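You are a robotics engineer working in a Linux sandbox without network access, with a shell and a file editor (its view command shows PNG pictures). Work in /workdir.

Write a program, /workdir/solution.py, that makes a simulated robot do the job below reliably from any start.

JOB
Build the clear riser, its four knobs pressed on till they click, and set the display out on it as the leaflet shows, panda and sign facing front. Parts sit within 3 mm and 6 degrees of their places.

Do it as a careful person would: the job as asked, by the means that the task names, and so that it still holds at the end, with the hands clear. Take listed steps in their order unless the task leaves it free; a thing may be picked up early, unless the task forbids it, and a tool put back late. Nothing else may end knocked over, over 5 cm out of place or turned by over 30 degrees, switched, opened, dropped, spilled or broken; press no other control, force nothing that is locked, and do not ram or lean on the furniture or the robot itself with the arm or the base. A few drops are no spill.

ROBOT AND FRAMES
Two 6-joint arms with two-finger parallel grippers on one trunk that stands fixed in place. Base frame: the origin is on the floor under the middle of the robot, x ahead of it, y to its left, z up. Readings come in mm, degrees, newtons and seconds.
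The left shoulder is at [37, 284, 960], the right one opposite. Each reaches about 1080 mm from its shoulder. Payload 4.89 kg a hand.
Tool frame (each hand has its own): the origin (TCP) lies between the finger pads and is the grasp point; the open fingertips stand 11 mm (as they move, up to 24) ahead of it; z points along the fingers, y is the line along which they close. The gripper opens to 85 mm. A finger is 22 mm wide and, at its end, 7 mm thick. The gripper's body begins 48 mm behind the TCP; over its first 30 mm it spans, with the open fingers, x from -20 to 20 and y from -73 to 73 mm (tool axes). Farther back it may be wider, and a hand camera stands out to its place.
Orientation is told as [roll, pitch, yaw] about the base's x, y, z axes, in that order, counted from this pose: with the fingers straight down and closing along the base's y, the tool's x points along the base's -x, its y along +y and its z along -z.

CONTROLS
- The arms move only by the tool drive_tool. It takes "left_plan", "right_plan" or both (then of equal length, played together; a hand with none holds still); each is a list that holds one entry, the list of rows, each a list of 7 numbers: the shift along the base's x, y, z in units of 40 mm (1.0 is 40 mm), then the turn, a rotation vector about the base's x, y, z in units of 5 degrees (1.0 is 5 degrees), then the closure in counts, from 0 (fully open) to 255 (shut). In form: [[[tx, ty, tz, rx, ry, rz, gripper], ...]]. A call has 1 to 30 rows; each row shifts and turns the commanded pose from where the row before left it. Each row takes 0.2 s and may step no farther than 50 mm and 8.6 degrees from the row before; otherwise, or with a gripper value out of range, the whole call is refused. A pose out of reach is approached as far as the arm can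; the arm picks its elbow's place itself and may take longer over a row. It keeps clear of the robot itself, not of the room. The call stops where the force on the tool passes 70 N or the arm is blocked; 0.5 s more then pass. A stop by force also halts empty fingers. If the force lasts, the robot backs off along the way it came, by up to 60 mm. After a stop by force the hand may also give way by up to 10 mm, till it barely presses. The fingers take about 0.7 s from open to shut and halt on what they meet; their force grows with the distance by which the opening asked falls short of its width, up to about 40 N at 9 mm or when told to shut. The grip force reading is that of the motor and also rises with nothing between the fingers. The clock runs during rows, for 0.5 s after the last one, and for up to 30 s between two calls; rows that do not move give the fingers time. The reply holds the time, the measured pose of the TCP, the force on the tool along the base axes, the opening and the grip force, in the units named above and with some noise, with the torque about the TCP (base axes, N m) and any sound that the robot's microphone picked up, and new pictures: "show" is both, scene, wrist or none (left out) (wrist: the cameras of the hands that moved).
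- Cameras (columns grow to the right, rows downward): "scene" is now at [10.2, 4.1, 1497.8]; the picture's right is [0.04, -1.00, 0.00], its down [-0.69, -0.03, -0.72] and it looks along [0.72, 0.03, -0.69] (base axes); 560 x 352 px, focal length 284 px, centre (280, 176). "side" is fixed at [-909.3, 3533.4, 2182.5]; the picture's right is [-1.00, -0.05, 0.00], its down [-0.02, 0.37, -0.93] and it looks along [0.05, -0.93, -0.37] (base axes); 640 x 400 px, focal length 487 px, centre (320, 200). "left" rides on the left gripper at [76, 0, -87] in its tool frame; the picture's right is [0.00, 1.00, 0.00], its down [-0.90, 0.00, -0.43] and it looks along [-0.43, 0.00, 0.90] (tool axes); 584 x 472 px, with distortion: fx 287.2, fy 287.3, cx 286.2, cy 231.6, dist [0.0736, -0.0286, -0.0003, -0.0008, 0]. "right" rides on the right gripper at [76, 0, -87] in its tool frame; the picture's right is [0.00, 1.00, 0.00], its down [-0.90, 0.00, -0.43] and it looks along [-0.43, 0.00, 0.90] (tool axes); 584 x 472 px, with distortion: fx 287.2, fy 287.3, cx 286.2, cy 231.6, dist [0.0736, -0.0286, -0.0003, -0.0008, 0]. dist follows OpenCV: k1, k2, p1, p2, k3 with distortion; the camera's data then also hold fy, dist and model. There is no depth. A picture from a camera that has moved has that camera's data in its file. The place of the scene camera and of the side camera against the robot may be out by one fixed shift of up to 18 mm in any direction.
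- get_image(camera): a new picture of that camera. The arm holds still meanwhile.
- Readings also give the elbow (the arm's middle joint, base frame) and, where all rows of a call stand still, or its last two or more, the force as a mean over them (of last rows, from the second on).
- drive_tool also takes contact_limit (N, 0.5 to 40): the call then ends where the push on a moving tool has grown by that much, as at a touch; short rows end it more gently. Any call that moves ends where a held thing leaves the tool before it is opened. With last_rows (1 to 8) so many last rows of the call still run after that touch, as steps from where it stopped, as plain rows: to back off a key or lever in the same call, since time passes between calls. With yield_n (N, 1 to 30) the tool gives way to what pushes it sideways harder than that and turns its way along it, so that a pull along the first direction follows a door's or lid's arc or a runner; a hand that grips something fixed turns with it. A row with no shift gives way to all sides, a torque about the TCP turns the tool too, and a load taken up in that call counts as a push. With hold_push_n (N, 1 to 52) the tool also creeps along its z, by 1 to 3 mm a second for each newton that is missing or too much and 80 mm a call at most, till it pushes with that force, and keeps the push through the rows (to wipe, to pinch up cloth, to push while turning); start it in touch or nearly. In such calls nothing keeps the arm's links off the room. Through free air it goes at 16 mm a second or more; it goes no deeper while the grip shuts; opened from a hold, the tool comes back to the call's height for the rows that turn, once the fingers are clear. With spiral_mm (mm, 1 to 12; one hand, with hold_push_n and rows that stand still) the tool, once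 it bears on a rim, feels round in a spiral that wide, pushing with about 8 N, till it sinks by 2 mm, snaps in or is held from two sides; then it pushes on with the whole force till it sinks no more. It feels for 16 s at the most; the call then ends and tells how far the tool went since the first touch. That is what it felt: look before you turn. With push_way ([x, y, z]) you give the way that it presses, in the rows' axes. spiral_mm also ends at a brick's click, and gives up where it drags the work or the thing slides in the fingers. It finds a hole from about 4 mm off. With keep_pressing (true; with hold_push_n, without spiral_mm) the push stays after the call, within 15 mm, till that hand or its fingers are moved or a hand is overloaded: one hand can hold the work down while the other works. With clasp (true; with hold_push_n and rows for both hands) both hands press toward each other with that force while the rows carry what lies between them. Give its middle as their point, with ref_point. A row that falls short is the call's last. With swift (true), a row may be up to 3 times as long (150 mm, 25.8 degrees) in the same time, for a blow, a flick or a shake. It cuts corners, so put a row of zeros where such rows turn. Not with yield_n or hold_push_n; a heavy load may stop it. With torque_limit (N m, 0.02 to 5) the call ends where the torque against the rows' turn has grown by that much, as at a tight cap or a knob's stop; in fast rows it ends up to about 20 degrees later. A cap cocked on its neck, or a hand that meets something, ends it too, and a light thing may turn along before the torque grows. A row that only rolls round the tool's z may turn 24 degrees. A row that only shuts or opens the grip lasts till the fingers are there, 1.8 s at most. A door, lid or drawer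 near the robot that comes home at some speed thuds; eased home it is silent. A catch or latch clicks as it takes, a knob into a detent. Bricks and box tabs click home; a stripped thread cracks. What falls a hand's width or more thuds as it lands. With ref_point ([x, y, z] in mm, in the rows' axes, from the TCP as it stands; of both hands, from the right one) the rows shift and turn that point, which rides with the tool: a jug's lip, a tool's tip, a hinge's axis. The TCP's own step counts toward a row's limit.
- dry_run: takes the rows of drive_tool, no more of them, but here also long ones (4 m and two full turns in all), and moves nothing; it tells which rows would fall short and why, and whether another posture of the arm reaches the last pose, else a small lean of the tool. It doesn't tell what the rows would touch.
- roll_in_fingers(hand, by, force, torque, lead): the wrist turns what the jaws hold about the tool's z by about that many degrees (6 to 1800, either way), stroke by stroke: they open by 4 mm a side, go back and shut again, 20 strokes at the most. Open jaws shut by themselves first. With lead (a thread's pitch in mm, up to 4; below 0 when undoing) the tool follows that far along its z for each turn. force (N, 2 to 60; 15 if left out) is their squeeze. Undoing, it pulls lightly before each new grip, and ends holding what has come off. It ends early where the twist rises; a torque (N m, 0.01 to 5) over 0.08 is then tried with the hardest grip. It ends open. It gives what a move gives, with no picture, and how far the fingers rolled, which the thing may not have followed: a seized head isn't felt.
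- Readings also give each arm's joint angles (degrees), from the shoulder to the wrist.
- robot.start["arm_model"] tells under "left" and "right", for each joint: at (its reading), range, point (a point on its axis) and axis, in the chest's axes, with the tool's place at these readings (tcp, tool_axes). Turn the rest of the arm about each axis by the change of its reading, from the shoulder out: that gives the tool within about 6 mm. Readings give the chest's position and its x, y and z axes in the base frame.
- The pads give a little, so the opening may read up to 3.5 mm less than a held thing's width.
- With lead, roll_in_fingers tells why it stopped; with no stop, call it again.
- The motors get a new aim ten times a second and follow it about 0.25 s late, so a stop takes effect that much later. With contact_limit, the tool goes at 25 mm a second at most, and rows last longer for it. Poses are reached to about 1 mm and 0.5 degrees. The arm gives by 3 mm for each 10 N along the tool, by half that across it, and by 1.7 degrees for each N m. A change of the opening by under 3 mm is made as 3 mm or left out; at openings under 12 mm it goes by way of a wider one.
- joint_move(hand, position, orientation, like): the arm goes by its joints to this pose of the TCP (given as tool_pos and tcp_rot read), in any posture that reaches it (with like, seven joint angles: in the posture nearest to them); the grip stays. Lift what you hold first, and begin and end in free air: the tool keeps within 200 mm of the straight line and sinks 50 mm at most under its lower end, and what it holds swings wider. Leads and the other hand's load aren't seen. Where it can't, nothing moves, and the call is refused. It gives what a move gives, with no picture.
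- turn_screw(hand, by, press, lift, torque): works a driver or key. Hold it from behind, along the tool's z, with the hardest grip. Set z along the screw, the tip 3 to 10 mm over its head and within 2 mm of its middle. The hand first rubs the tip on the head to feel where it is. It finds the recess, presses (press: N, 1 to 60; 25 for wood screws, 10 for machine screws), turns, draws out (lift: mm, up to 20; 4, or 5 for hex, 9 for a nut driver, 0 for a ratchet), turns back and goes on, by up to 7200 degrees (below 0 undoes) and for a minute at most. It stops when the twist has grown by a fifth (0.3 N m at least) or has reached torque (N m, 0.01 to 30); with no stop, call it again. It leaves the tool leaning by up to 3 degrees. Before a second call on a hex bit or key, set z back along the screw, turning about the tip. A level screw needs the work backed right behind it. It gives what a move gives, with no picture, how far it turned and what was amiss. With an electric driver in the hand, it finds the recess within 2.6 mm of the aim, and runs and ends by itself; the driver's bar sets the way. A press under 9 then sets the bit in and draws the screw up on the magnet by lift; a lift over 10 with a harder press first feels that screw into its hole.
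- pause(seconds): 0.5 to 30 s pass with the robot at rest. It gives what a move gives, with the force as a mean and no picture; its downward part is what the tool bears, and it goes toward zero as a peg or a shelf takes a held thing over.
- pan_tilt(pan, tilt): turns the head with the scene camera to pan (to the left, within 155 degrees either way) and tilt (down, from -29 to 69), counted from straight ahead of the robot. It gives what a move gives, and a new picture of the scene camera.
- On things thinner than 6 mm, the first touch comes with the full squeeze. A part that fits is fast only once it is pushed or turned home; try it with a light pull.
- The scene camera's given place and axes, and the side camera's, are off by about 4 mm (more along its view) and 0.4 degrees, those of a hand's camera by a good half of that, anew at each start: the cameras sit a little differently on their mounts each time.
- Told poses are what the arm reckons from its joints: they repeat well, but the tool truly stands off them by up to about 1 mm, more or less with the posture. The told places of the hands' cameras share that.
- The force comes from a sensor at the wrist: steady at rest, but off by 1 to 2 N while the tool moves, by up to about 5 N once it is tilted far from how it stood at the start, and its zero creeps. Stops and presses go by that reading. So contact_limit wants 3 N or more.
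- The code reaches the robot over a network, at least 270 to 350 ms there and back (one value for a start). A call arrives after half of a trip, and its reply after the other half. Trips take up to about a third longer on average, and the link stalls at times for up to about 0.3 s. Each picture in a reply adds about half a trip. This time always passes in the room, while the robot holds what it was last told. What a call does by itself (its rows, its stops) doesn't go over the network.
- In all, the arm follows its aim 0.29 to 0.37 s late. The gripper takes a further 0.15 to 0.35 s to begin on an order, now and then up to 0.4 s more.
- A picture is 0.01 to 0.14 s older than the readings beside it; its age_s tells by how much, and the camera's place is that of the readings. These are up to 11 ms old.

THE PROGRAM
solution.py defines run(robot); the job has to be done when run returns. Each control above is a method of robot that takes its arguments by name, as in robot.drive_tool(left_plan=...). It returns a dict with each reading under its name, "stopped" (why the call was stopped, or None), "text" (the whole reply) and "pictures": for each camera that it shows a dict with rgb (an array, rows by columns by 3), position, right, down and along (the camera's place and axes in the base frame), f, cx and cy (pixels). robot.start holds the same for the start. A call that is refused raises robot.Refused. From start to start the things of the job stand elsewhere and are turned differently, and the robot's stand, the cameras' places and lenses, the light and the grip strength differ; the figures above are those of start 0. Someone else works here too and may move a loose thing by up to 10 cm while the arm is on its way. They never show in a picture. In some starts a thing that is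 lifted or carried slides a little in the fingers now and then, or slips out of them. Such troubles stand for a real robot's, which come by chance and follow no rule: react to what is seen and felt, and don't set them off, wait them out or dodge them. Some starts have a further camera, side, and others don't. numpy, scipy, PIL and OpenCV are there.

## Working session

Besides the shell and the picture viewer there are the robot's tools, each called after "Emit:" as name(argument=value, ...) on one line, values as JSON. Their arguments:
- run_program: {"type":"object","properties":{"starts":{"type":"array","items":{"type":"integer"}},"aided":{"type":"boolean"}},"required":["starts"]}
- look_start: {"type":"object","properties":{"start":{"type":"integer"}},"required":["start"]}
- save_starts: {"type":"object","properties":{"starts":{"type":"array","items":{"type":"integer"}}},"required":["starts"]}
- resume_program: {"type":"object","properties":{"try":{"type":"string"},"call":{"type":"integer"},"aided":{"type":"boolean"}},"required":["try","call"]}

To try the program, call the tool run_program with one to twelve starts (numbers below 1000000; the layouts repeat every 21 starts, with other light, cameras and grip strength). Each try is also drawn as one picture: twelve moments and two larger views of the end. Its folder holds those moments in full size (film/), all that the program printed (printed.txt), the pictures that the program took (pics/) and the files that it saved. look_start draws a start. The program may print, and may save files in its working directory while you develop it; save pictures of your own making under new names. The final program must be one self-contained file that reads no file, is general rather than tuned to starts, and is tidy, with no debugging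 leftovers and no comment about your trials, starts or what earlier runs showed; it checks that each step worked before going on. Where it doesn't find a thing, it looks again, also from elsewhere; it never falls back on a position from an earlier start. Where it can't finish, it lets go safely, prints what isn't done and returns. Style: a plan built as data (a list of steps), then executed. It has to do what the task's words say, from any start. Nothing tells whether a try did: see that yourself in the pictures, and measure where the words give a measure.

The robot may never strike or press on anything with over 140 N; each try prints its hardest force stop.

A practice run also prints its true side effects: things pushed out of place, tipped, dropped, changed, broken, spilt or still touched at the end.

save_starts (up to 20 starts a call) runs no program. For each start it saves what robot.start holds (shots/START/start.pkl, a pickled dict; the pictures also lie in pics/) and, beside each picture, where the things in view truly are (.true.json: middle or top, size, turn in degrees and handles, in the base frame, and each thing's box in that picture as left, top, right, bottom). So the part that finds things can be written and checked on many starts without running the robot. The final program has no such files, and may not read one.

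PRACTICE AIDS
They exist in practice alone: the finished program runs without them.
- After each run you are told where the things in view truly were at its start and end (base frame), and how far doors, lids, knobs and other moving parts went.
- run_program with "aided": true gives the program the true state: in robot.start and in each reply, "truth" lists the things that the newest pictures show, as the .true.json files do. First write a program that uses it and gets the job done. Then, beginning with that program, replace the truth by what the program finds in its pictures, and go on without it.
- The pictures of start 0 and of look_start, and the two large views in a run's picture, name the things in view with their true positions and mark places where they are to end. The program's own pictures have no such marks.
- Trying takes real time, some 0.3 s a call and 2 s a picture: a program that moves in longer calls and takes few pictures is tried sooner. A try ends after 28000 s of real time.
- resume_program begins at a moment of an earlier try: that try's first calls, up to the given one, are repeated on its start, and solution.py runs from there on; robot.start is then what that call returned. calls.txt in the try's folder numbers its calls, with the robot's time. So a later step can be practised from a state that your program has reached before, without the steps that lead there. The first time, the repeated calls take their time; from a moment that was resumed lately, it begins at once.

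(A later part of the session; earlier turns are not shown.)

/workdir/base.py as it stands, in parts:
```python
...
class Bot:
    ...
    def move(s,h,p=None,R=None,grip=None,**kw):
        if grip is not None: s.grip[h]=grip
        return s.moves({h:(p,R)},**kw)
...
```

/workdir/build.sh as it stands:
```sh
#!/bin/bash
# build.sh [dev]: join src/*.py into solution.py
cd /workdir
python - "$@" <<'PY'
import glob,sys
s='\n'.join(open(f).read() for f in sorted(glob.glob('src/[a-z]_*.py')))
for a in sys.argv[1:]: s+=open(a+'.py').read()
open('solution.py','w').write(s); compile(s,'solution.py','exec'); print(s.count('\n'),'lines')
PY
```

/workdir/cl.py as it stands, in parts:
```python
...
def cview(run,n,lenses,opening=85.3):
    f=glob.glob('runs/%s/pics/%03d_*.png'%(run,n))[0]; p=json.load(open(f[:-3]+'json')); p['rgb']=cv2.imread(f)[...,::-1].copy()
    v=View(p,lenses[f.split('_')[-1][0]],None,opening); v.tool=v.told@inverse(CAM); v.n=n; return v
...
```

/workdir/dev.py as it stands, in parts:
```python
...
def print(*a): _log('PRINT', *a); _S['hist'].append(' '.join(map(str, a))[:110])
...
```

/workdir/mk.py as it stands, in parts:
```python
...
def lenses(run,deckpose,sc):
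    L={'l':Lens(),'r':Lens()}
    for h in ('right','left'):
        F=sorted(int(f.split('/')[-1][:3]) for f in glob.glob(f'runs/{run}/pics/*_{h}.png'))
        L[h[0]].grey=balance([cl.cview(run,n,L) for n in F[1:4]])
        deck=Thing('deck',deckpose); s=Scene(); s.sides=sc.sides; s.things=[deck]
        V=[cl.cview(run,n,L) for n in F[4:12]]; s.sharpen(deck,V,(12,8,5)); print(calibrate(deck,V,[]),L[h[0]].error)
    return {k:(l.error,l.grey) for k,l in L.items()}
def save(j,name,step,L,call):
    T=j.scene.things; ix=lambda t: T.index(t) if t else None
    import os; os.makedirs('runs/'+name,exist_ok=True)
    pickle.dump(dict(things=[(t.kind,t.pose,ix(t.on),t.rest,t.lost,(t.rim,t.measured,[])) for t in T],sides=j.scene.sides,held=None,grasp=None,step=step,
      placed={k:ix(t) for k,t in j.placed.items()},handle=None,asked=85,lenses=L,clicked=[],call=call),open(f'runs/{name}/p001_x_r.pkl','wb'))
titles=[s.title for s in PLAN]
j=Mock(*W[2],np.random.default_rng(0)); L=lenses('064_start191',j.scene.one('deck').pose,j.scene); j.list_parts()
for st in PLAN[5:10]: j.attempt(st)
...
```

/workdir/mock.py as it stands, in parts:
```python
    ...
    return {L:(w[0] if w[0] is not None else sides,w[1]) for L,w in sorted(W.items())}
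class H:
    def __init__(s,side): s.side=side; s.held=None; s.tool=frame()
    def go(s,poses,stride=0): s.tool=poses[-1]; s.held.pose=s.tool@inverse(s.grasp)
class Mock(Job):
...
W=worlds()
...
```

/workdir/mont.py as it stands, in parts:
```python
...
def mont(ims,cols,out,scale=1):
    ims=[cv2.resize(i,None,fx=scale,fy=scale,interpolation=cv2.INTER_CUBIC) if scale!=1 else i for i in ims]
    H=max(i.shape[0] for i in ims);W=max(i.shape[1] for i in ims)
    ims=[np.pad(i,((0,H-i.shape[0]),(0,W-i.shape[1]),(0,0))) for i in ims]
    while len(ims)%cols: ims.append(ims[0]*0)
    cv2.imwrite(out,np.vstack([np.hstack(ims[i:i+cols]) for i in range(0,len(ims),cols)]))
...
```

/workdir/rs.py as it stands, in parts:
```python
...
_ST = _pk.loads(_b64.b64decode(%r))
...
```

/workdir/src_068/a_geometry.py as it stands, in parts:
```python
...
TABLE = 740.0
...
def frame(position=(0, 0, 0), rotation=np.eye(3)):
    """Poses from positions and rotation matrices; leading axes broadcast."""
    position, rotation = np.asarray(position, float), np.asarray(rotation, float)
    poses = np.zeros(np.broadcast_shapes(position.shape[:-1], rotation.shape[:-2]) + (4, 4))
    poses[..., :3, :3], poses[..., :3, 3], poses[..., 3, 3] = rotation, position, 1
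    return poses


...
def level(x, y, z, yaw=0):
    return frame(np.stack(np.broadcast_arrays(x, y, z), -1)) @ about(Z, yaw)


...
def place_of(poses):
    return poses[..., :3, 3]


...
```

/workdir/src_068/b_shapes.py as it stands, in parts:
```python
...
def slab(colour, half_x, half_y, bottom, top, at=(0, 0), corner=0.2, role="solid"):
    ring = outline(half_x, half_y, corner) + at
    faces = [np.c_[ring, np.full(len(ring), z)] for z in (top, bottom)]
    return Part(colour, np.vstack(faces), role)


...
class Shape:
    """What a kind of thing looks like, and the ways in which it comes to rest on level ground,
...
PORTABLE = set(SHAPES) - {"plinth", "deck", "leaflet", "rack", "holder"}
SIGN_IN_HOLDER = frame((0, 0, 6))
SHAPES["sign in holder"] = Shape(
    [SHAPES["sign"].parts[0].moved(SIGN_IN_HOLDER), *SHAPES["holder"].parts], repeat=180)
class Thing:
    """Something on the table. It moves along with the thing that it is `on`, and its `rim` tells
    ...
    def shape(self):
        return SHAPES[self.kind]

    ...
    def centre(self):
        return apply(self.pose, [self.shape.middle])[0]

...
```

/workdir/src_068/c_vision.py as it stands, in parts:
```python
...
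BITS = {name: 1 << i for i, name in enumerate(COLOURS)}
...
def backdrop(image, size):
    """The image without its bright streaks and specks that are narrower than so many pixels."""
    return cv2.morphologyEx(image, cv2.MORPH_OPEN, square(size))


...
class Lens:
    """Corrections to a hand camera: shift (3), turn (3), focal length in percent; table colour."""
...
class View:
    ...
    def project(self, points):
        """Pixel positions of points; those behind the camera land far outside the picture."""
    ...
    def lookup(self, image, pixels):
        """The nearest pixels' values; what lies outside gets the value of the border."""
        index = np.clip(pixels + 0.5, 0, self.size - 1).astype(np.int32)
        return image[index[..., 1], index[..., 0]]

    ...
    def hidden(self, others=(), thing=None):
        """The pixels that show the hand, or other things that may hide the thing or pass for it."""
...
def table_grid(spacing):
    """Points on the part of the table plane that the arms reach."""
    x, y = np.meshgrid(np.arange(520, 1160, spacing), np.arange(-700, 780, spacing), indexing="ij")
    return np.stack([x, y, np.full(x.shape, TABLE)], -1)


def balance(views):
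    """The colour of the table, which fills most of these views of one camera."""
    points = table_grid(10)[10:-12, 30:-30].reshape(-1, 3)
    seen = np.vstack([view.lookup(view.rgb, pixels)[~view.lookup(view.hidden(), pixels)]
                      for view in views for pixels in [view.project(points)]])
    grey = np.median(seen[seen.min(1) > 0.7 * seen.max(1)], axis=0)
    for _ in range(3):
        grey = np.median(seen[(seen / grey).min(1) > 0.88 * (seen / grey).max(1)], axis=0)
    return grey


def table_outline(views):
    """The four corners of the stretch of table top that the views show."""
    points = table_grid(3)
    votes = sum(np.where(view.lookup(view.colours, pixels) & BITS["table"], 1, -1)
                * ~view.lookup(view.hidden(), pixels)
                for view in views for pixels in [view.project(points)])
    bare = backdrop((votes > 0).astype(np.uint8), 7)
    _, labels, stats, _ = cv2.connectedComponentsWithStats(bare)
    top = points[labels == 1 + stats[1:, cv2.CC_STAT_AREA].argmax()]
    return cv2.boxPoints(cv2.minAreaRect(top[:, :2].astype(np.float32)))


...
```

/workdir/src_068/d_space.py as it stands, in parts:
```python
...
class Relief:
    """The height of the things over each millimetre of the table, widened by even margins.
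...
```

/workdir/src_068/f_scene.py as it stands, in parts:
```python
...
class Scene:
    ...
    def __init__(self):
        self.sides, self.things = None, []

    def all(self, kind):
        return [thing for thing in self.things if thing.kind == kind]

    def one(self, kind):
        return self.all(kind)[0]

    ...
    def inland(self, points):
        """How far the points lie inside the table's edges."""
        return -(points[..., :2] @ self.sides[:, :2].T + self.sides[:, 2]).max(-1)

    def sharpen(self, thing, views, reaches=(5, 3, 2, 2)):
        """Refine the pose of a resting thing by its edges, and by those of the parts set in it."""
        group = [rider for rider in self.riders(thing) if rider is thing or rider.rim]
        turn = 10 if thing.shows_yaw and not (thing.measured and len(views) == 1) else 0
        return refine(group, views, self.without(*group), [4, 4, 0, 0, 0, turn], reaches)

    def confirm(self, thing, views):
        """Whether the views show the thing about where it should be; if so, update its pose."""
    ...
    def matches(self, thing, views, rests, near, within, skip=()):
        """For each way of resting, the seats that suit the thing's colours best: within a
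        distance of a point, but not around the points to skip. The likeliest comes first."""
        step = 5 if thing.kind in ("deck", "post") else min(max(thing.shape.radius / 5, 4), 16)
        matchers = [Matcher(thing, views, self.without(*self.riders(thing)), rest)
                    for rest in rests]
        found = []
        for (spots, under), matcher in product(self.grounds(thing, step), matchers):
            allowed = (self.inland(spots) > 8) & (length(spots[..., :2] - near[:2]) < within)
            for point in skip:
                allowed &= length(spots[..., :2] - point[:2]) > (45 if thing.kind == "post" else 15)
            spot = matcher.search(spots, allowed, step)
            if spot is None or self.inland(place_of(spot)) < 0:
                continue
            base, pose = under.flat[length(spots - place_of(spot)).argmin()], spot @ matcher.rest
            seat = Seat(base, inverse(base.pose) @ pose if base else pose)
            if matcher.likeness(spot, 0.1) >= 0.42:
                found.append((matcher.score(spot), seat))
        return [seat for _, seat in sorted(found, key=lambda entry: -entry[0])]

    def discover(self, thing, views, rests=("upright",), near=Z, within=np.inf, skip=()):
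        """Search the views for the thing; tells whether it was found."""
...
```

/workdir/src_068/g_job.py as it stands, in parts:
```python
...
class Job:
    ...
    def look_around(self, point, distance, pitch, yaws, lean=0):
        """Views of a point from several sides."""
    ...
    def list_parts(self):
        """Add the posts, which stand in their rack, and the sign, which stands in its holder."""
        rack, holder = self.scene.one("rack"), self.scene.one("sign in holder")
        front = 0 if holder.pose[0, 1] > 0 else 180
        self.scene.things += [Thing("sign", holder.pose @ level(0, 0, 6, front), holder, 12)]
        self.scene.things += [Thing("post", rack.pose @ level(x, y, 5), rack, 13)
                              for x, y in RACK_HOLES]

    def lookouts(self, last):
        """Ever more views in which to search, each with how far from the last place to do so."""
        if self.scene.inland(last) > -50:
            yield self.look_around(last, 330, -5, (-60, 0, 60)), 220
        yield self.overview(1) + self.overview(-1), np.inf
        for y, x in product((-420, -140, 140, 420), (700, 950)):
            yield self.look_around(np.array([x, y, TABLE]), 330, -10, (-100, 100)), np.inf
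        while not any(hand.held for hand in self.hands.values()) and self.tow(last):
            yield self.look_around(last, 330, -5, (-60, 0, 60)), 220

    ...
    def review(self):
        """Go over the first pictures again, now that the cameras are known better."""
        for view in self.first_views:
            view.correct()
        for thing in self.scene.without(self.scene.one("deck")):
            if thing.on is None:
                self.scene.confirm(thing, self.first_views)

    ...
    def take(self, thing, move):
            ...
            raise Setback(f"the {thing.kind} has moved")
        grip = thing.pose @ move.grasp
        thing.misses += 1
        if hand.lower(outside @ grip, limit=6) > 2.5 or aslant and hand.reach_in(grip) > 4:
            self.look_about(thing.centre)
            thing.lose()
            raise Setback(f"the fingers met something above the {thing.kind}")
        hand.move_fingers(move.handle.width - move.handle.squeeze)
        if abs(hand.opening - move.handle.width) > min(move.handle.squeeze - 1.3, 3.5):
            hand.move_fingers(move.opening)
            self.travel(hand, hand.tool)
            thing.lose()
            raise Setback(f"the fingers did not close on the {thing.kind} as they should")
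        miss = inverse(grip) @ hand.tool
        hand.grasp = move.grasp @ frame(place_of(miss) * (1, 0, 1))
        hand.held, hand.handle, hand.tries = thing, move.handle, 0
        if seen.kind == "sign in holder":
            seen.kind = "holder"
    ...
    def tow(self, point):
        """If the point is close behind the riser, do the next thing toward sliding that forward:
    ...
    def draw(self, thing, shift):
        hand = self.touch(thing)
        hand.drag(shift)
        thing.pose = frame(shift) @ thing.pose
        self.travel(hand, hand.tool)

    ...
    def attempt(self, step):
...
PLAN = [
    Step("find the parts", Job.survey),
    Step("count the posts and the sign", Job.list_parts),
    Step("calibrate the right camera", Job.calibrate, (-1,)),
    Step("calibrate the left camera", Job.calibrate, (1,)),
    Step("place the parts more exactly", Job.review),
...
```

View /workdir/v/a.png

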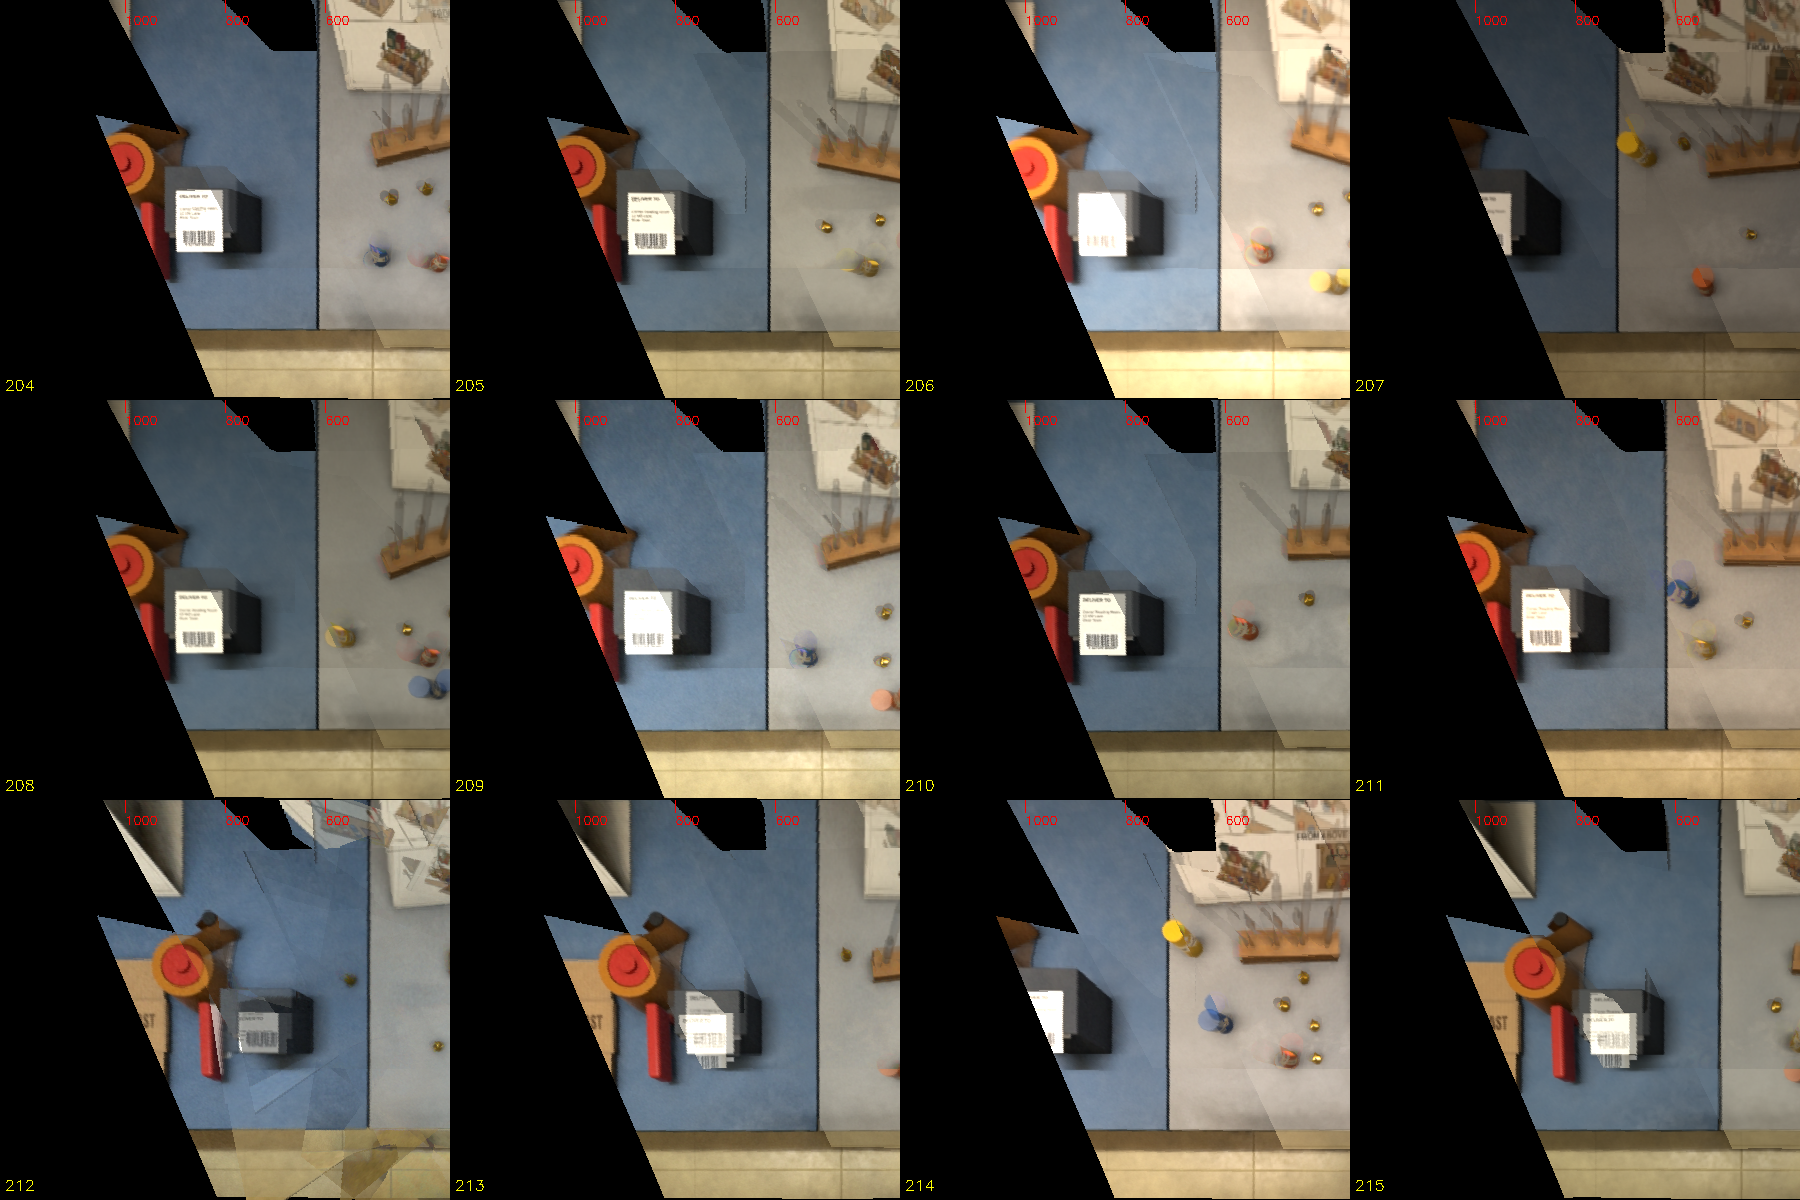

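```bash
cd /workdir && grep -n '^SHAPES = {' -A12 src/b_shapes.py; sed -n '/^class Shape/,/^# ---/p' src/b_shapes.py | head -70; python - <<'EOF'
def sub(p,old,new):
    s=open(p).read(); assert s.count(old)==1,(p,old); open(p,'w').write(s.replace(old,new))
sub('src/c_vision.py','np.arange(-700, 780, spacing)','np.arange(-700, 980, spacing)')
sub('src/c_vision.py','[10:-12, 30:-30]','[10:-12, 30:-50]')
sub('src/c_vision.py','''def table_outline(views):
    """The four corners of the stretch of table top that the views show."""
    points = table_grid(3)
    votes = sum(np.where(view.lookup(view.colours, pixels) & BITS["table"], 1, -1)
                * ~view.lookup(view.hidden(), pixels)
                for view in views for pixels in [view.project(points)])
    bare = backdrop((votes > 0).astype(np.uint8), 7)
''','''def votes(views, points, colour):
    """For each point, how many more of the views show this colour there than another one."""
    return sum(np.where(view.lookup(view.colours, pixels) & BITS[colour], 1, -1)
               * ~view.lookup(view.hidden(), pixels)
               for view in views for pixels in [view.project(points)])


def table_outline(views):
    """The four corners of the stretch of table top that the views show."""
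    points = table_grid(3)
    bare = backdrop(np.uint8(votes(views, points, "table") > 0), 7)
''')
sub('src/b_shapes.py','''SIGN_IN_HOLDER = frame((0, 0, 6))
''','''SHAPES["clutter"] = Shape([slab("", 20, 20, 0, 120, role="clear")])     # room to keep out of
SIGN_IN_HOLDER = frame((0, 0, 6))
''')
sub('src/f_scene.py','''        self.sides, self.things = None, []
''','''        self.sides, self.things = None, []
        self.verge = 0              # how far onto the next table a lost thing is looked for
''')
sub('src/f_scene.py','''    def sharpen(self, thing, views''','''    def in_bounds(self, points):
        """How far the points lie inside the ground that is searched."""
        return np.maximum(self.inland(points), self.inland(points - self.verge * Y))

    def widen(self, views):
        """Take in the verge of the blue table that adjoins this one, for a thing may roll onto it.
        Whatever bulky stands there is to be kept clear of."""
        points = table_grid(10)
        covered = (votes(views, points, "blue") < 0) & (self.inland(points) < 0)
        covered &= self.inland(points * X) > 0
        for x, y, _ in points[::2, ::2][backdrop(np.uint8(covered), 6)[::2, ::2] > 0]:
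            self.things.append(Thing("clutter", level(x, y, TABLE)))
            self.things[-1].measured = True
        self.verge = 160

    def sharpen(self, thing, views''')
sub('src/f_scene.py','allowed = (self.inland(spots) > 8)','allowed = (self.in_bounds(spots) > 8)')
sub('src/f_scene.py','self.inland(place_of(spot)) < 0','self.in_bounds(place_of(spot)) < 0')
sub('src/g_job.py','self.scene.inland(last) > -50','self.scene.in_bounds(last) > -50')
sub('src/g_job.py','''        while not any(hand.held for hand in self.hands.values()) and self.tow(last):
''','''        seam = -self.scene.sides[self.scene.sides[:, 1].argmax(), 2]
        views = [view for x in (750, 950)
                 for view in self.look_around(np.array([x, seam + 60, TABLE]), 330, -10, (0, 100))]
        if not self.scene.verge:
            self.scene.widen(views)
        yield views, np.inf
        while not any(hand.held for hand in self.hands.values()) and self.tow(last):
''')
sub('src/g_job.py','''        if abs(hand.opening - move.handle.width) > min(move.handle.squeeze - 1.3, 3.5):
''','''        leeway = 3.5 if thing.rest == "upright" else 1.5 + 2 * thing.misses
        if abs(hand.opening - move.handle.width) > min(move.handle.squeeze - 1.3, leeway):
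''')
EOF
cat > mk2.py <<'EOF'
exec(open('mk.py').read().split("j=Mock(*W[2]")[0])
j=Mock(*W[2],np.random.default_rng(0)); L=lenses('068_start212',j.scene.one('deck').pose,j.scene); j.list_parts()
start={id(t):t.pose for t in j.scene.things}
for st in PLAN[5:titles.index('set knob 3 on its post')]: j.attempt(st)
sc=j.scene; sc.one('plinth').pose=level(806.5,-51,TABLE,-90.3); print(j.log)
a,b=sorted([t for t in sc.all('knob') if t.on is None],key=lambda t:t.centre[1])
b.pose=level(757,372,TABLE); a.pose=level(795,158,TABLE+150); a.lost=True
save(j,'fake212','set knob 3 on its post',L,363); print([(t.kind,t.centre.round()) for t in sc.things if not t.on]); print(sc.sides)
LL={k:Lens(*v) for k,v in L.items()}
V=[cl.cview('068_start212',n,LL) for n in (425,427,498,504)]
print('before',sc.discover(a,V,a.shape.rests,a.centre))
n=len(sc.things); t0=time.time(); sc.widen(V); C=np.array([t.centre for t in sc.things[n:]]); print(len(C),C.min(0),C.max(0),time.time()-t0)
print('after',sc.discover(a,V,a.shape.rests,a.centre),a.centre,a.rest,time.time()-t0); a.lost=False
t0=time.time(); Relief(sc.things); print('relief',time.time()-t0)
mont([draw(v,[a]+sc.things[n:]) for v in V],4,'v/a.png')
j.log=[]; j.attempt(PLAN[titles.index('set knob 3 on its post')]); print(j.log,time.time()-t0)
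j=Mock(*W[5],np.random.default_rng(0)); L=lenses('068_start215',j.scene.one('deck').pose,j.scene); j.list_parts()
for st in PLAN[5:titles.index('set the panda on its mark')]: j.attempt(st)
sc=j.scene; sc.one('plinth').pose=level(809,-48,TABLE,-89.2); print(j.log)
p=sc.one('panda'); p.pose=level(830,-312,TABLE+50); p.lost=True
t=min(sc.all('truffle'),key=lambda t:t.centre[0]); t.pose=level(700,400,TABLE)
save(j,'fake215','set the panda on its mark',L,390); print([(t.kind,t.centre.round()) for t in sc.things if not t.on])
EOF
python mk2.py
```

```text
215:SHAPES = {
216-    "plinth": plinth_shape(),
217-    "deck": deck_shape(),
218-    "leaflet": leaflet_shape(),
219-    "rack": Shape([slab("wood", 95, 25, 0, RACK_TOP, role="support")], repeat=180),
220-    "holder": Shape([slab("wood", 47, 22, 0, 6), slab("wood", 44.8, 8, 6, 18)], repeat=180),
221-    "post": Shape([drum("gleam", 3.6, 0, 13), drum("gleam", 7.5, 13, SHOULDER),
222-                   drum("gleam", 7.5, SHOULDER - 0.1, SHOULDER + 0.1, role="print"),
223-                   lathe("gleam", [(3.8, SHOULDER), (3.8, 112), (2.6, 113.3)])], 15,
224-                  ("lying 0", "propped")),
225-    "sign": Shape([slab("purple", 40, 2, 0, 60)],
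226-                  rests=("lying 270", "lying 90", "upright", "lying 0")),
227-    "knob": Shape([lathe("brass", [(10, 0), (9.9, 13.5), (9, 16.3), (5.5, 18)]),
class Shape:
    """What a kind of thing looks like, and the ways in which it comes to rest on level ground,
    the one in which it is set down first. It looks the same again after a turn by `repeat`."""
    parts: list
    repeat: int = 360
    rests: tuple = ("upright",)

    @cached_property
    def points(self):
        return np.vstack([part.points for part in self.parts])

    @cached_property
    def middle(self):
        return (self.points.min(0) + self.points.max(0)) / 2

    @cached_property
    def radius(self):
        return length(self.points - self.middle).max()

    @cache
    def resting(self, rest):
        """Its pose over the origin when it rests this way: rocked till its weight lies lowest."""
        if rest == "upright":
            return frame()
        pose = about(Y, PROPPED)
        if rest != "propped":
            poses = turned(np.transpose(grid(*[np.arange(-12, 13)] * 2, 0))) @ tipped(rest)
            below = poses[:, 2, :3] @ (self.samples[0].mean(0) - self.points).T
            pose = poses[(below.max(1) + 0.03 * angle_between(poses, tipped(rest))).argmin()]
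        pose = pose @ frame(-self.middle)
        return raised(pose, -apply(pose, self.points)[:, 2].min())

    @cached_property
    def solids(self):
        return [part for part in self.parts if part.role in ("solid", "support")]

    @cached_property
    def samples(self):
        """Points on the visible surface, with their normals and the bits of their colours."""
        coloured = [part for part in self.parts if part.colour]
        total = sum(part.hull.area ** 0.5 for part in coloured)
        found = []
        for part in coloured:
            points, normals = part.surface(int(260 * part.hull.area ** 0.5 / total))
            bare = np.ones(len(points), bool)
            for other in self.parts:
                if other.role not in ("clear", "line"):
                    bare &= ~other.contains(points)
            found.append((points[bare], normals[bare], np.full(bare.sum(), bits_of(part))))
        return [np.concatenate(column) for column in zip(*found)]


POST_HOLES = [(-163, 73.5), (163, 73.5), (-163, -2.5), (163, -2.5)]
SOCKETS = {"yellow": (-125, -60), "orange": (-55, -60), "blue": (15, -60)}
SLOT = (110, -60)
MARKS = {"green tub": (-112, -3.1), "red tub": (-43, -3.1), "panda": (28.1, -3.1),
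         "dish": (103.2, -3.1)}
RACK_HOLES = [(x, 0) for x in (-72, -24, 24, 72)]
PLINTH_TOP, RACK_TOP, DECK_TOP, DISH_FLOOR, SHOULDER = 20, 18, 5, 4, 98


def plinth_shape():
    flat = dict(bottom=PLINTH_TOP - 0.1, top=PLINTH_TOP + 0.1, role="print")
    parts = [slab("wood", 189.8, 94.7, 0, PLINTH_TOP, role="support"),
             slab("brass", 44.8, 8, PLINTH_TOP, PLINTH_TOP + 12, SLOT)]
    parts += [drum("", 3.9, at=at, **flat) for at in POST_HOLES]
    for colour, (x, y) in SOCKETS.items():
        parts += [drum(colour, 19.6, at=(x, y), **flat),
                  slab(colour, 22, 6.8, at=(x, y - 28.1), **flat)]
    return Shape(parts)
2351 [ 0.4  0.8 -2.9  0.1 -0.  -0.1 -0.1]
2241 [ 1.7 -0.2  0.4  0.2 -0.  -0.1 -0.7]
[]
[('plinth', array([806., -51., 756.])), ('rack', array([929., 258., 749.])), ('leaflet', array([1128.,  260.,  872.])), ('red tub', array([1134., -290.,  784.])), ('green tub', array([ 869., -457.,  784.])), ('holder', array([ 716., -434.,  749.])), ('panda', array([ 824., -323.,  779.])), ('dish', array([1027., -313.,  750.])), ('truffle', array([ 756., -348.,  750.])), ('truffle', array([ 868., -548.,  750.])), ('truffle', array([ 662., -340.,  750.])), ('knob', array([757., 372., 749.])), ('knob', array([795., 158., 899.]))]
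[[   -0.    -1.  -640.]
 [    1.    -0. -1159.]
 [   -1.     0.   592.]
 [   -0.     1.  -509.]]
before False
150 [740. 640. 800.] [1140.  960.  800.] 0.007158041000366211
after True [888.9 548.7 750. ] lying 0 0.30600595474243164
relief 0.10969853401184082
Traceback (most recent call last):
  File "/workdir/mk2.py", line 15, in <module>
    mont([draw(v,[a]+sc.things[n:]) for v in V],4,'v/a.png')
          ~~~~^^^^^^^^^^^^^^^^^^^^^
  File "/workdir/tv.py", line 23, in draw
    P=contour(v,[t])[0]
      ~~~~~~~^^^^^^^
  File "/workdir/src/c_vision.py", line 309, in contour
    points, onward, is_line = (np.concatenate(column) for column in zip(*found))
    ^^^^^^^^^^^^^^^^^^^^^^^
ValueError: not enough values to unpack (expected 3, got 0)
```

```bash
cd /workdir && python - <<'EOF'
def sub(p,old,new):
    s=open(p).read(); assert s.count(old)==1,(p,old); open(p,'w').write(s.replace(old,new))
sub('src/g_job.py','''            if thing.on is None:
                self.scene.confirm(thing, self.first_views)''','''            if not (thing.on or thing.measured):
                self.scene.confirm(thing, self.first_views)''')
sub('mk2.py',"mont([draw(v,[a]+sc.things[n:]) for v in V],4,'v/a.png')\n","")
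EOF
python mk2.py | tail -8; grep -n "scene.things\|scene.without()" src/g_job.py; python rs.py fake212 1
```

```text
 [   -0.     1.  -509.]]
before False
150 [740. 640. 800.] [1140.  960.  800.] 0.00719141960144043
after True [888.9 548.7 750. ] lying 0 0.3126695156097412
relief 0.09944677352905273
[] 0.6064765453338623
2328 [-0.2 -0.1  1.  -0.1 -0.1 -0.1 -0.2]
2142 [ 0.5  0.9 -1.2  0.   0.2  0.   0.1]
37:        relief = Relief([thing for thing in self.scene.things if thing not in carried])
77:        self.scene.things = [Thing(kind, frame(), lost=True) for kind in INVENTORY]
78:        for thing in self.scene.things:
85:        self.scene.things += [Thing("sign", holder.pose @ level(0, 0, 6, front), holder, 12)]
86:        self.scene.things += [Thing("post", rack.pose @ level(x, y, 5), rack, 13)
175:        for thing in self.scene.without():
610:        for thing in self.scene.things:
2411 lines
resume at call 363 set knob 3 on its postTraceback (most recent call last):
  File "/workdir/mk2.py", line 17, in <module>
    for st in PLAN[5:titles.index('set the panda on its mark')]: j.attempt(st)
                                                                 ~~~~~~~~~^^^^
  File "/workdir/src/g_job.py", line 621, in attempt
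    if step.action(self, *step.details) is not False:
       ~~~~~~~~~~~^^^^^^^^^^^^^^^^^^^^^
  File "/workdir/src/g_job.py", line 197, in measure_riser
    self.scene.confirm(self.scene.one(kind), views)
    ~~~~~~~~~~~~~~~~~~^^^^^^^^^^^^^^^^^^^^^^^^^^^^^
  File "/workdir/src/f_scene.py", line 64, in confirm
    fits.append((*self.sharpen(thing, views), thing.pose))
                  ~~~~~~~~~~~~^^^^^^^^^^^^^^
  File "/workdir/src/f_scene.py", line 53, in sharpen
    return refine(group, views, self.without(*group), [4, 4, 0, 0, 0, turn], reaches)
  File "/workdir/src/c_vision.py", line 378, in refine
    values = least_squares(lambda guess: np.r_[residuals(guess), guess * reach / 4], values,
             ~~~~~~~~~~~~~^^^^^^^^^^^^^^^^^^^^^^^^^^^^^^^^^^^^^^^^^^^^^^^^^^^^^^^^^^^^^^^^^^
                           loss="cauchy", f_scale=reach / 4, max_nfev=12).x
                           ^^^^^^^^^^^^^^^^^^^^^^^^^^^^^^^^^^^^^^^^^^^^^^
    return func(*args, **kwargs)
    vector_fun = VectorFunction(
        fun_wrapped,
    ...<6 lines>...
        workers=workers
    )
    self._update_fun()
    ~~~~~~~~~~~~~~~~^^
    self.f = self.fun_wrapped(xp_copy(self.x))
             ~~~~~~~~~~~~~~~~^^^^^^^^^^^^^^^^^
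    return np.atleast_1d(self.fun(x))
                         ~~~~~~~~^^^
    return self.f(x, *self.args, **self.kwargs)
           ~~~~~~^^^^^^^^^^^^^^^^^^^^^^^^^^^^^^
  File "/workdir/src/c_vision.py", line 378, in <lambda>
    values = least_squares(lambda guess: np.r_[residuals(guess), guess * reach / 4], values,
                                               ~~~~~~~~~^^^^^^^
  File "/workdir/src/c_vision.py", line 375, in residuals
    return np.concatenate([misfit(view, apply(moved, points), *rest)
           ~~~~~~~~~~~~~~^^^^^^^^^^^^^^^^^^^^^^^^^^^^^^^^^^^^^^^^^^^
                           for view, (points, *rest) in zip(views, sightings)])
                           ^^^^^^^^^^^^^^^^^^^^^^^^^^^^^^^^^^^^^^^^^^^^^^^^^^^^
ValueError: need at least one array to concatenate
```

```bash
cd /workdir && sed -i 's/^class H:/_cf=Scene.confirm\nScene.confirm=lambda s,t,v: _cf(s,t,v) if v else True\nclass H:/' mock.py && python mk2.py | tail -2 && cat > x25.py <<'EOF'

def _extra(job, robot):
    _S['budget'] = 260 if 'knob' in _ST['step'] else 150
    try: job.attempt(PLAN[[s.title for s in PLAN].index(_ST['step'])]); print('step done')
    except Failure as f: print('Stopped', f)
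    return True
EOF
python rs.py fake212 1 x25
```

```text
[]
[('plinth', array([809., -48., 756.])), ('rack', array([920., 274., 749.])), ('leaflet', array([1138.,  254.,  872.])), ('holder', array([ 696., -372.,  749.])), ('panda', array([ 830., -312.,  829.])), ('truffle', array([ 875., -455.,  750.])), ('truffle', array([700., 400., 750.])), ('truffle', array([1022., -214.,  750.]))]
2411 lines
resume at call 363 set knob 3 on its post
```

Emit:
resume_program(try="068_start212", call=363)

```text
start 212: the program ran to its end; ended at 1434 s after 165 calls; force stops 0; side effects: none; picture: runs/069_start212/film.png
truly, at the start (base frame, mm): riser plinth middle [886.0, -51.0, 756.0], turned -95.0 degrees; riser post middle [924.0, 331.0, 801.0], turned -86.0 degrees; riser post middle [927.0, 283.0, 801.0], turned -86.0 degrees; riser post middle [930.0, 235.0, 801.0], turned -86.0 degrees; riser post middle [933.0, 187.0, 801.0], turned -86.0 degrees; clear riser deck middle [684.0, -63.0, 755.0], turned -95.0 degrees; small cocoa tub middle [868.0, -457.0, 784.0], turned 138.0 degrees; small cocoa tub middle [1133.0, -289.0, 784.0], turned 85.0 degrees; panda ornament middle [822.0, -323.0, 780.0], turned 153.0 degrees; oblong sweet dish middle [1026.0, -314.0, 750.0], turned 87.0 degrees; foil truffle middle [866.0, -547.0, 750.0], turned -105.0 degrees; foil truffle middle [662.0, -339.0, 750.0], turned 154.0 degrees; foil truffle middle [755.0, -348.0, 750.0], turned -39.0 degrees; roast sample tin middle [681.0, 217.0, 771.0], turned -125.0 degrees; roast sample tin middle [940.0, 420.0, 771.0], turned 119.0 degrees; roast sample tin middle [774.0, 209.0, 771.0], turned 160.0 degrees
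truly, at the end (base frame, mm): riser plinth middle [807.0, -51.0, 756.0], turned -90.0 degrees; riser post middle [803.0, -214.0, 803.0], turned -121.0 degrees; riser post middle [804.0, 112.0, 804.0], turned -104.0 degrees; riser post middle [879.0, -214.0, 803.0], turned -149.0 degrees; riser post middle [881.0, 112.0, 803.0], turned -90.0 degrees; clear riser deck middle [842.0, -52.0, 860.0], turned -90.0 degrees; small cocoa tub middle [868.0, -457.0, 784.0], turned 138.0 degrees; small cocoa tub middle [1133.0, -289.0, 784.0], turned 85.0 degrees; panda ornament middle [822.0, -323.0, 780.0], turned 153.0 degrees; oblong sweet dish middle [1026.0, -314.0, 750.0], turned 87.0 degrees; foil truffle middle [866.0, -547.0, 750.0], turned -105.0 degrees; foil truffle middle [662.0, -339.0, 750.0], turned 154.0 degrees; foil truffle middle [755.0, -348.0, 750.0], turned -39.0 degrees; roast sample tin middle [748.0, 74.0, 777.0], turned -140.0 degrees; roast sample tin middle [747.0, 4.0, 777.0], turned 89.0 degrees; roast sample tin middle [747.0, -66.0, 777.0], turned 144.0 degrees
0 setbacks; ['step done']
```

```bash
cd /workdir && python rs.py fake215 1 x25
```

```text
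2411 lines
resume at call 390 set the panda on its mark
```

Emit:
resume_program(try="068_start215", call=390)

```text
start 215: the program ran to its end; ended at 1290 s after 94 calls; force stops 0; side effects: rd sweet1 on the floor; picture: runs/070_start215/film.png
truly, at the start (base frame, mm): riser plinth middle [873.0, -53.0, 756.0], turned -88.0 degrees; riser post middle [926.0, 346.0, 801.0], turned -94.0 degrees; riser post middle [923.0, 298.0, 801.0], turned -94.0 degrees; riser post middle [920.0, 251.0, 801.0], turned -94.0 degrees; riser post middle [917.0, 203.0, 801.0], turned -94.0 degrees; clear riser deck middle [685.0, -33.0, 755.0], turned -89.0 degrees; small cocoa tub middle [977.0, -318.0, 784.0], turned 6.0 degrees; small cocoa tub middle [677.0, -525.0, 784.0], turned -95.0 degrees; panda ornament middle [833.0, -313.0, 780.0], turned 145.0 degrees; oblong sweet dish middle [946.0, -425.0, 750.0], turned -15.0 degrees; foil truffle middle [1023.0, -213.0, 750.0], turned 121.0 degrees; foil truffle middle [693.0, -262.0, 750.0], turned 57.0 degrees; foil truffle middle [875.0, -454.0, 750.0], turned -3.0 degrees; roast sample tin middle [763.0, 355.0, 771.0], turned 117.0 degrees; roast sample tin middle [697.0, 335.0, 771.0], turned -49.0 degrees; roast sample tin middle [1003.0, 240.0, 771.0], turned -119.0 degrees
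truly, at the end (base frame, mm): riser plinth middle [808.0, -48.0, 756.0], turned -89.0 degrees; riser post middle [808.0, -211.0, 803.0], turned -146.0 degrees; riser post middle [804.0, 115.0, 803.0], turned -104.0 degrees; riser post middle [884.0, -210.0, 803.0], turned -148.0 degrees; riser post middle [879.0, 116.0, 803.0], turned -104.0 degrees; clear riser deck middle [843.0, -47.0, 860.0], turned -89.0 degrees; small cocoa tub middle [840.0, 64.0, 894.0], turned 91.0 degrees; small cocoa tub middle [840.0, -3.0, 894.0], turned -89.0 degrees; panda ornament middle [841.0, -76.0, 890.0], turned -89.0 degrees; oblong sweet dish middle [840.0, -150.0, 860.0], turned -90.0 degrees; foil truffle middle [-348.0, -178.0, 11.0], turned 146.0 degrees; roast sample tin middle [748.0, 76.0, 777.0], turned 103.0 degrees; roast sample tin middle [748.0, 6.0, 777.0], turned -64.0 degrees; roast sample tin middle [748.0, -63.0, 777.0], turned -163.0 degrees; cocoa sign middle [750.0, -159.0, 790.0], turned -89.0 degrees; riser knob middle [884.0, -210.0, 859.0], turned -84.0 degrees
2 setbacks; ['step done']
```

```bash
cd /workdir; grep -E "discover.*True|identify|plan |PRINT" runs/069_start212/log.txt | cut -c1-190; echo; grep -E "identify|plan |PRINT" -B0 runs/070_start215/log.txt | cut -c1-190; grep -E "#[0-9]+ r 4 d \[0. 0. 0.\]" runs/070_start215/log.txt | cut -c1-170; echo; grep -E "  #" runs/069_start212/log.txt | tail -9 | cut -c1-200; ./build.sh; awk 'length>100' solution.py; diff solution.py solution_068.py
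```

```text
1035.3   discover knob True lying 0 like 0.53 [1058.7 -653.4  750. ] 82.9 no truth 0.3s
1060.6   identify knob False lying 0 [1058.7 -653.4  750. ] 82.9 no truth 0.4s
1060.6   discover knob True lying 0 like 0.53 [1058.7 -653.4  750. ] 82.9 no truth 0.2s
1086.4   identify knob False lying 0 [1058.7 -653.4  750. ] 82.9 no truth 0.4s
1086.4   discover knob True lying 0 like 0.53 [1058.7 -653.4  750. ] 82.9 no truth 0.2s
1112.3   identify knob False lying 0 [1058.7 -653.4  750. ] 82.9 no truth 0.4s
1132.0   discover knob True lying 0 like 0.02 [ 922.9 -641.3  750. ] 134.1 no truth 0.4s
1157.4   identify knob False lying 0 [ 922.9 -641.3  750. ] 134.1 no truth 0.3s
1157.4   discover knob True lying 0 like 0.02 [ 898.2 -640.7  750. ] 132.1 no truth 0.3s
1183.2   identify knob False lying 0 [ 898.2 -640.7  750. ] 132.1 no truth 0.3s
1183.2   discover knob True lying 0 like 0.02 [ 702.1 -632.3  750. ] 95.0 no truth 0.3s
1209.1   identify knob False lying 0 [ 702.1 -632.3  750. ] 95.0 no truth 0.3s
1346.4   discover knob True lying 0 like 0.54 [879.  552.9 750. ] -31.9 no truth 0.3s
1372.3   identify knob True lying 0 [890.1 555.1 750. ] -119.0 no truth 2.3s
1372.3   plan knob upright [757. 372. 740.] -> [804.9 112.  851.4] L c0.5 w20 o35 | lean 0 roll -7 spare 229 | lean 0 roll -2 spare 104 0.7s
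1431.9 PRINT step done

1054.4   identify panda True lying 90 [ 726.5 -285.6  767.8] -132.9 no truth 6.2s
1054.4   plan panda lying 90 [ 726.5 -285.6  767.8] -> [ 830. -350.  740.] R c17.1 w44 o59 | lean 55 roll -134 spare 334 | lean 46 roll -4 spare 320 0.1s
--
1079.3 PRINT set the panda on its mark: the fingers did not close on the panda as they should; trying again
--
1121.8   identify panda True lying 90 [ 730.6 -291.3  766.1] -126.5 no truth 6.1s
1121.8   plan panda lying 90 [ 730.6 -291.3  766.1] -> [ 830. -350.  740.] R c17.5 w44 o59 | lean 54 roll -141 spare 358 | lean 46 roll -4 spare 320 0.1s
--
1146.0 PRINT set the panda on its mark: the fingers did not close on the panda as they should; trying again
--
1188.7   identify panda True lying 90 [ 738.2 -290.6  766.2] -120.0 no truth 7.2s
1188.7   plan panda lying 90 [ 738.2 -290.6  766.2] -> [ 830. -350.  740.] R c23.9 w44 o51 | lean 55 roll -152 spare 357 | lean 46 roll -4 spare 320 0.1s
--
1247.3   identify panda True upright [ 830.1 -349.5  740. ] 90.7 no truth 2.7s
1247.3   plan panda upright [ 830.1 -349.5  740. ] -> [841.8 -75.6 850. ] R c2.5 w49 o64 | lean 5 roll 56 spare 159 | lean 5 roll -108 spare 56 0.2s
--
1288.7 PRINT step done
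1075.5   #20 r 4 d [0. 0. 0.] g 163  -> [689.3, -250.3, 784.0] F [-0.2, -0.8, 1.5] w 29.1 0.0 stopped in row 4: the held thing left the tool; the commanded pose is now th
1077.4   #21 r 4 d [0. 0. 0.] g 80  -> [689.2, -250.2, 783.8] F [0.1, -0.7, 0.5] w 58.2 0.0 
1141.1   #43 r 4 d [0. 0. 0.] g 163  -> [690.1, -261.7, 784.7] F [-0.2, 1.2, 9.4] w 33.9 17.4 
1144.1   #44 r 4 d [0. 0. 0.] g 80  -> [690.1, -261.8, 784.6] F [-0.6, -0.5, 0.3] w 58.9 0.1 
1209.6   #66 r 4 d [0. 0. 0.] g 163  -> [695.7, -264.7, 779.9] F [-0.1, -0.4, 0.6] w 43.5 33.5 
1225.5   #71 r 4 d [0. 0. 0.] g 104  -> [807.8, -349.5, 787.7] F [-1.1, 0.2, 0.5] w 50.6 0.1 
1267.1   #85 r 4 d [0. 0. 0.] g 144  -> [833.0, -347.4, 773.2] F [0.7, 0.1, 0.7] w 49.3 32.8 
1286.6   #91 r 4 d [0. 0. 0.] g 89  -> [838.3, -78.1, 883.2] F [0.7, 0.6, 0.1] w 55.0 0.0 

1416.2   #155 l 12 d [ -0.3   0.2 -15.2] g 204 {'contact_limit': 4} -> [805.2, 111.6, 882.4] F [0.5, 0.0, -0.7] w 19.5 17.6 stopped in row 11: TOUCH
1418.2   #156 l 5 d [0. 0. 0.] g 204 {'hold_push_n': 8} -> [805.3, 111.5, 881.9] F [0.0, 0.4, 6.5] w 19.5 18.1 
1419.6   #157 l 2 d [0.  0.  1.1] g 204  -> [804.9, 111.5, 881.9] F [-0.2, 0.1, 6.2] w 19.5 18.0 
1421.3   #158 l 2 d [0. 0. 1.] g 204  -> [805.5, 111.7, 880.2] F [0.6, 0.0, 1.4] w 19.5 17.8 
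1422.7   #159 l 2 d [ 0.   0.  10.3] g 204  -> [804.3, 111.9, 889.4] F [0.3, -0.4, -2.1] w 19.5 17.9 
1424.2   #160 l 2 d [ 2.  -0.1  0. ] g 204  -> [806.4, 112.4, 889.2] F [0.5, -0.7, -2.0] w 19.5 17.2 
1427.6   #161 l 11 d [ -0.1  -0.6 -14.2] g 204 {'contact_limit': 4} -> [806.5, 111.4, 878.1] F [0.4, -0.2, -1.0] w 19.5 18.0 stopped in row 11: TOUCH
1429.9   #162 l 4 d [0. 0. 0.] g 176  -> [806.5, 111.4, 878.2] F [0.4, -0.6, -1.4] w 26.9 0.1 
1431.9   #163 l 4 d [ 0.   0.  40.4] g 176  -> [806.2, 111.4, 918.5] F [0.7, -0.7, -2.8] w 26.9 0.1 
2309 lines
366d365
< SHAPES["clutter"] = Shape([slab("", 20, 20, 0, 120, role="clear")])     # room to keep out of
633c632
<     x, y = np.meshgrid(np.arange(520, 1160, spacing), np.arange(-700, 980, spacing), indexing="ij")
---
>     x, y = np.meshgrid(np.arange(520, 1160, spacing), np.arange(-700, 780, spacing), indexing="ij")
639c638
<     points = table_grid(10)[10:-12, 30:-50].reshape(-1, 3)
---
>     points = table_grid(10)[10:-12, 30:-30].reshape(-1, 3)
648,654d646
< def votes(views, points, colour):
<     """For each point, how many more of the views show this colour there than another one."""
<     return sum(np.where(view.lookup(view.colours, pixels) & BITS[colour], 1, -1)
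<                * ~view.lookup(view.hidden(), pixels)
<                for view in views for pixels in [view.project(points)])
< 
< 
658c650,653
<     bare = backdrop(np.uint8(votes(views, points, "table") > 0), 7)
---
>     votes = sum(np.where(view.lookup(view.colours, pixels) & BITS["table"], 1, -1)
>                 * ~view.lookup(view.hidden(), pixels)
>                 for view in views for pixels in [view.project(points)])
>     bare = backdrop((votes > 0).astype(np.uint8), 7)
1391d1385
<         self.verge = 0              # how far onto the next table a lost thing is looked for
1411,1425d1404
<     def in_bounds(self, points):
<         """How far the points lie inside the ground that is searched."""
<         return np.maximum(self.inland(points), self.inland(points - self.verge * Y))
< 
<     def widen(self, views):
<         """Take in the verge of the blue table that adjoins this one, for a thing may roll onto it.
<         Whatever bulky stands there is to be kept clear of."""
<         points = table_grid(10)
<         covered = (votes(views, points, "blue") < 0) & (self.inland(points) < 0)
<         covered &= self.inland(points * X) > 0
<         for x, y, _ in points[::2, ::2][backdrop(np.uint8(covered), 6)[::2, ::2] > 0]:
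<             self.things.append(Thing("clutter", level(x, y, TABLE)))
<             self.things[-1].measured = True
<         self.verge = 160
< 
1477c1456
<             allowed = (self.in_bounds(spots) > 8) & (length(spots[..., :2] - near[:2]) < within)
---
>             allowed = (self.inland(spots) > 8) & (length(spots[..., :2] - near[:2]) < within)
1481c1460
<             if spot is None or self.in_bounds(place_of(spot)) < 0:
---
>             if spot is None or self.inland(place_of(spot)) < 0:
1699c1678
<         if self.scene.in_bounds(last) > -50:
---
>         if self.scene.inland(last) > -50:
1704,1709d1682
<         seam = -self.scene.sides[self.scene.sides[:, 1].argmax(), 2]
<         views = [view for x in (750, 950)
<                  for view in self.look_around(np.array([x, seam + 60, TABLE]), 330, -10, (0, 100))]
<         if not self.scene.verge:
<             self.scene.widen(views)
<         yield views, np.inf
1824c1797
<             if not (thing.on or thing.measured):
---
>             if thing.on is None:
1857,1858c1830
<         leeway = 3.5 if thing.rest == "upright" else 1.5 + 2 * thing.misses
<         if abs(hand.opening - move.handle.width) > min(move.handle.squeeze - 1.3, leeway):
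---
>         if abs(hand.opening - move.handle.width) > min(move.handle.squeeze - 1.3, 3.5):
```

```bash
cd /workdir && python - <<'EOF'
def sub(p,old,new):
    s=open(p).read(); assert s.count(old)==1,(p,old); open(p,'w').write(s.replace(old,new))
sub('src/g_job.py','''        leeway = 3.5 if thing.rest == "upright" else 1.5 + 2 * thing.misses
        if abs(hand.opening - move.handle.width) > min(move.handle.squeeze - 1.3, leeway):
''','''        if abs(hand.opening - move.handle.width) > min(move.handle.squeeze - 1.3, 3.5):
''')
s=open('mk2.py').read().split("j=Mock(*W[5]")[0]
s+='''
for st in PLAN[titles.index('set knob 4 on its post'):-2]: j.attempt(st)
print('rest of plan ok',j.log,time.time()-t0)
'''
open('mk3.py','w').write(s)
EOF
timeout 200 python mk3.py | tail -2; ./build.sh; awk 'length>100' solution.py; grep -c "_b64\|_pk\|_LOG" solution.py; cp -r src src_071; cp solution.py solution_071.py
```

```text
[] 0.6412818431854248
rest of plan ok ['knob [880 548]>[890 459]', 'knob [890 459]>[890 450]', 'red tub [1134 -290]>[780 260]'] 15.598695039749146
2308 lines
0
```

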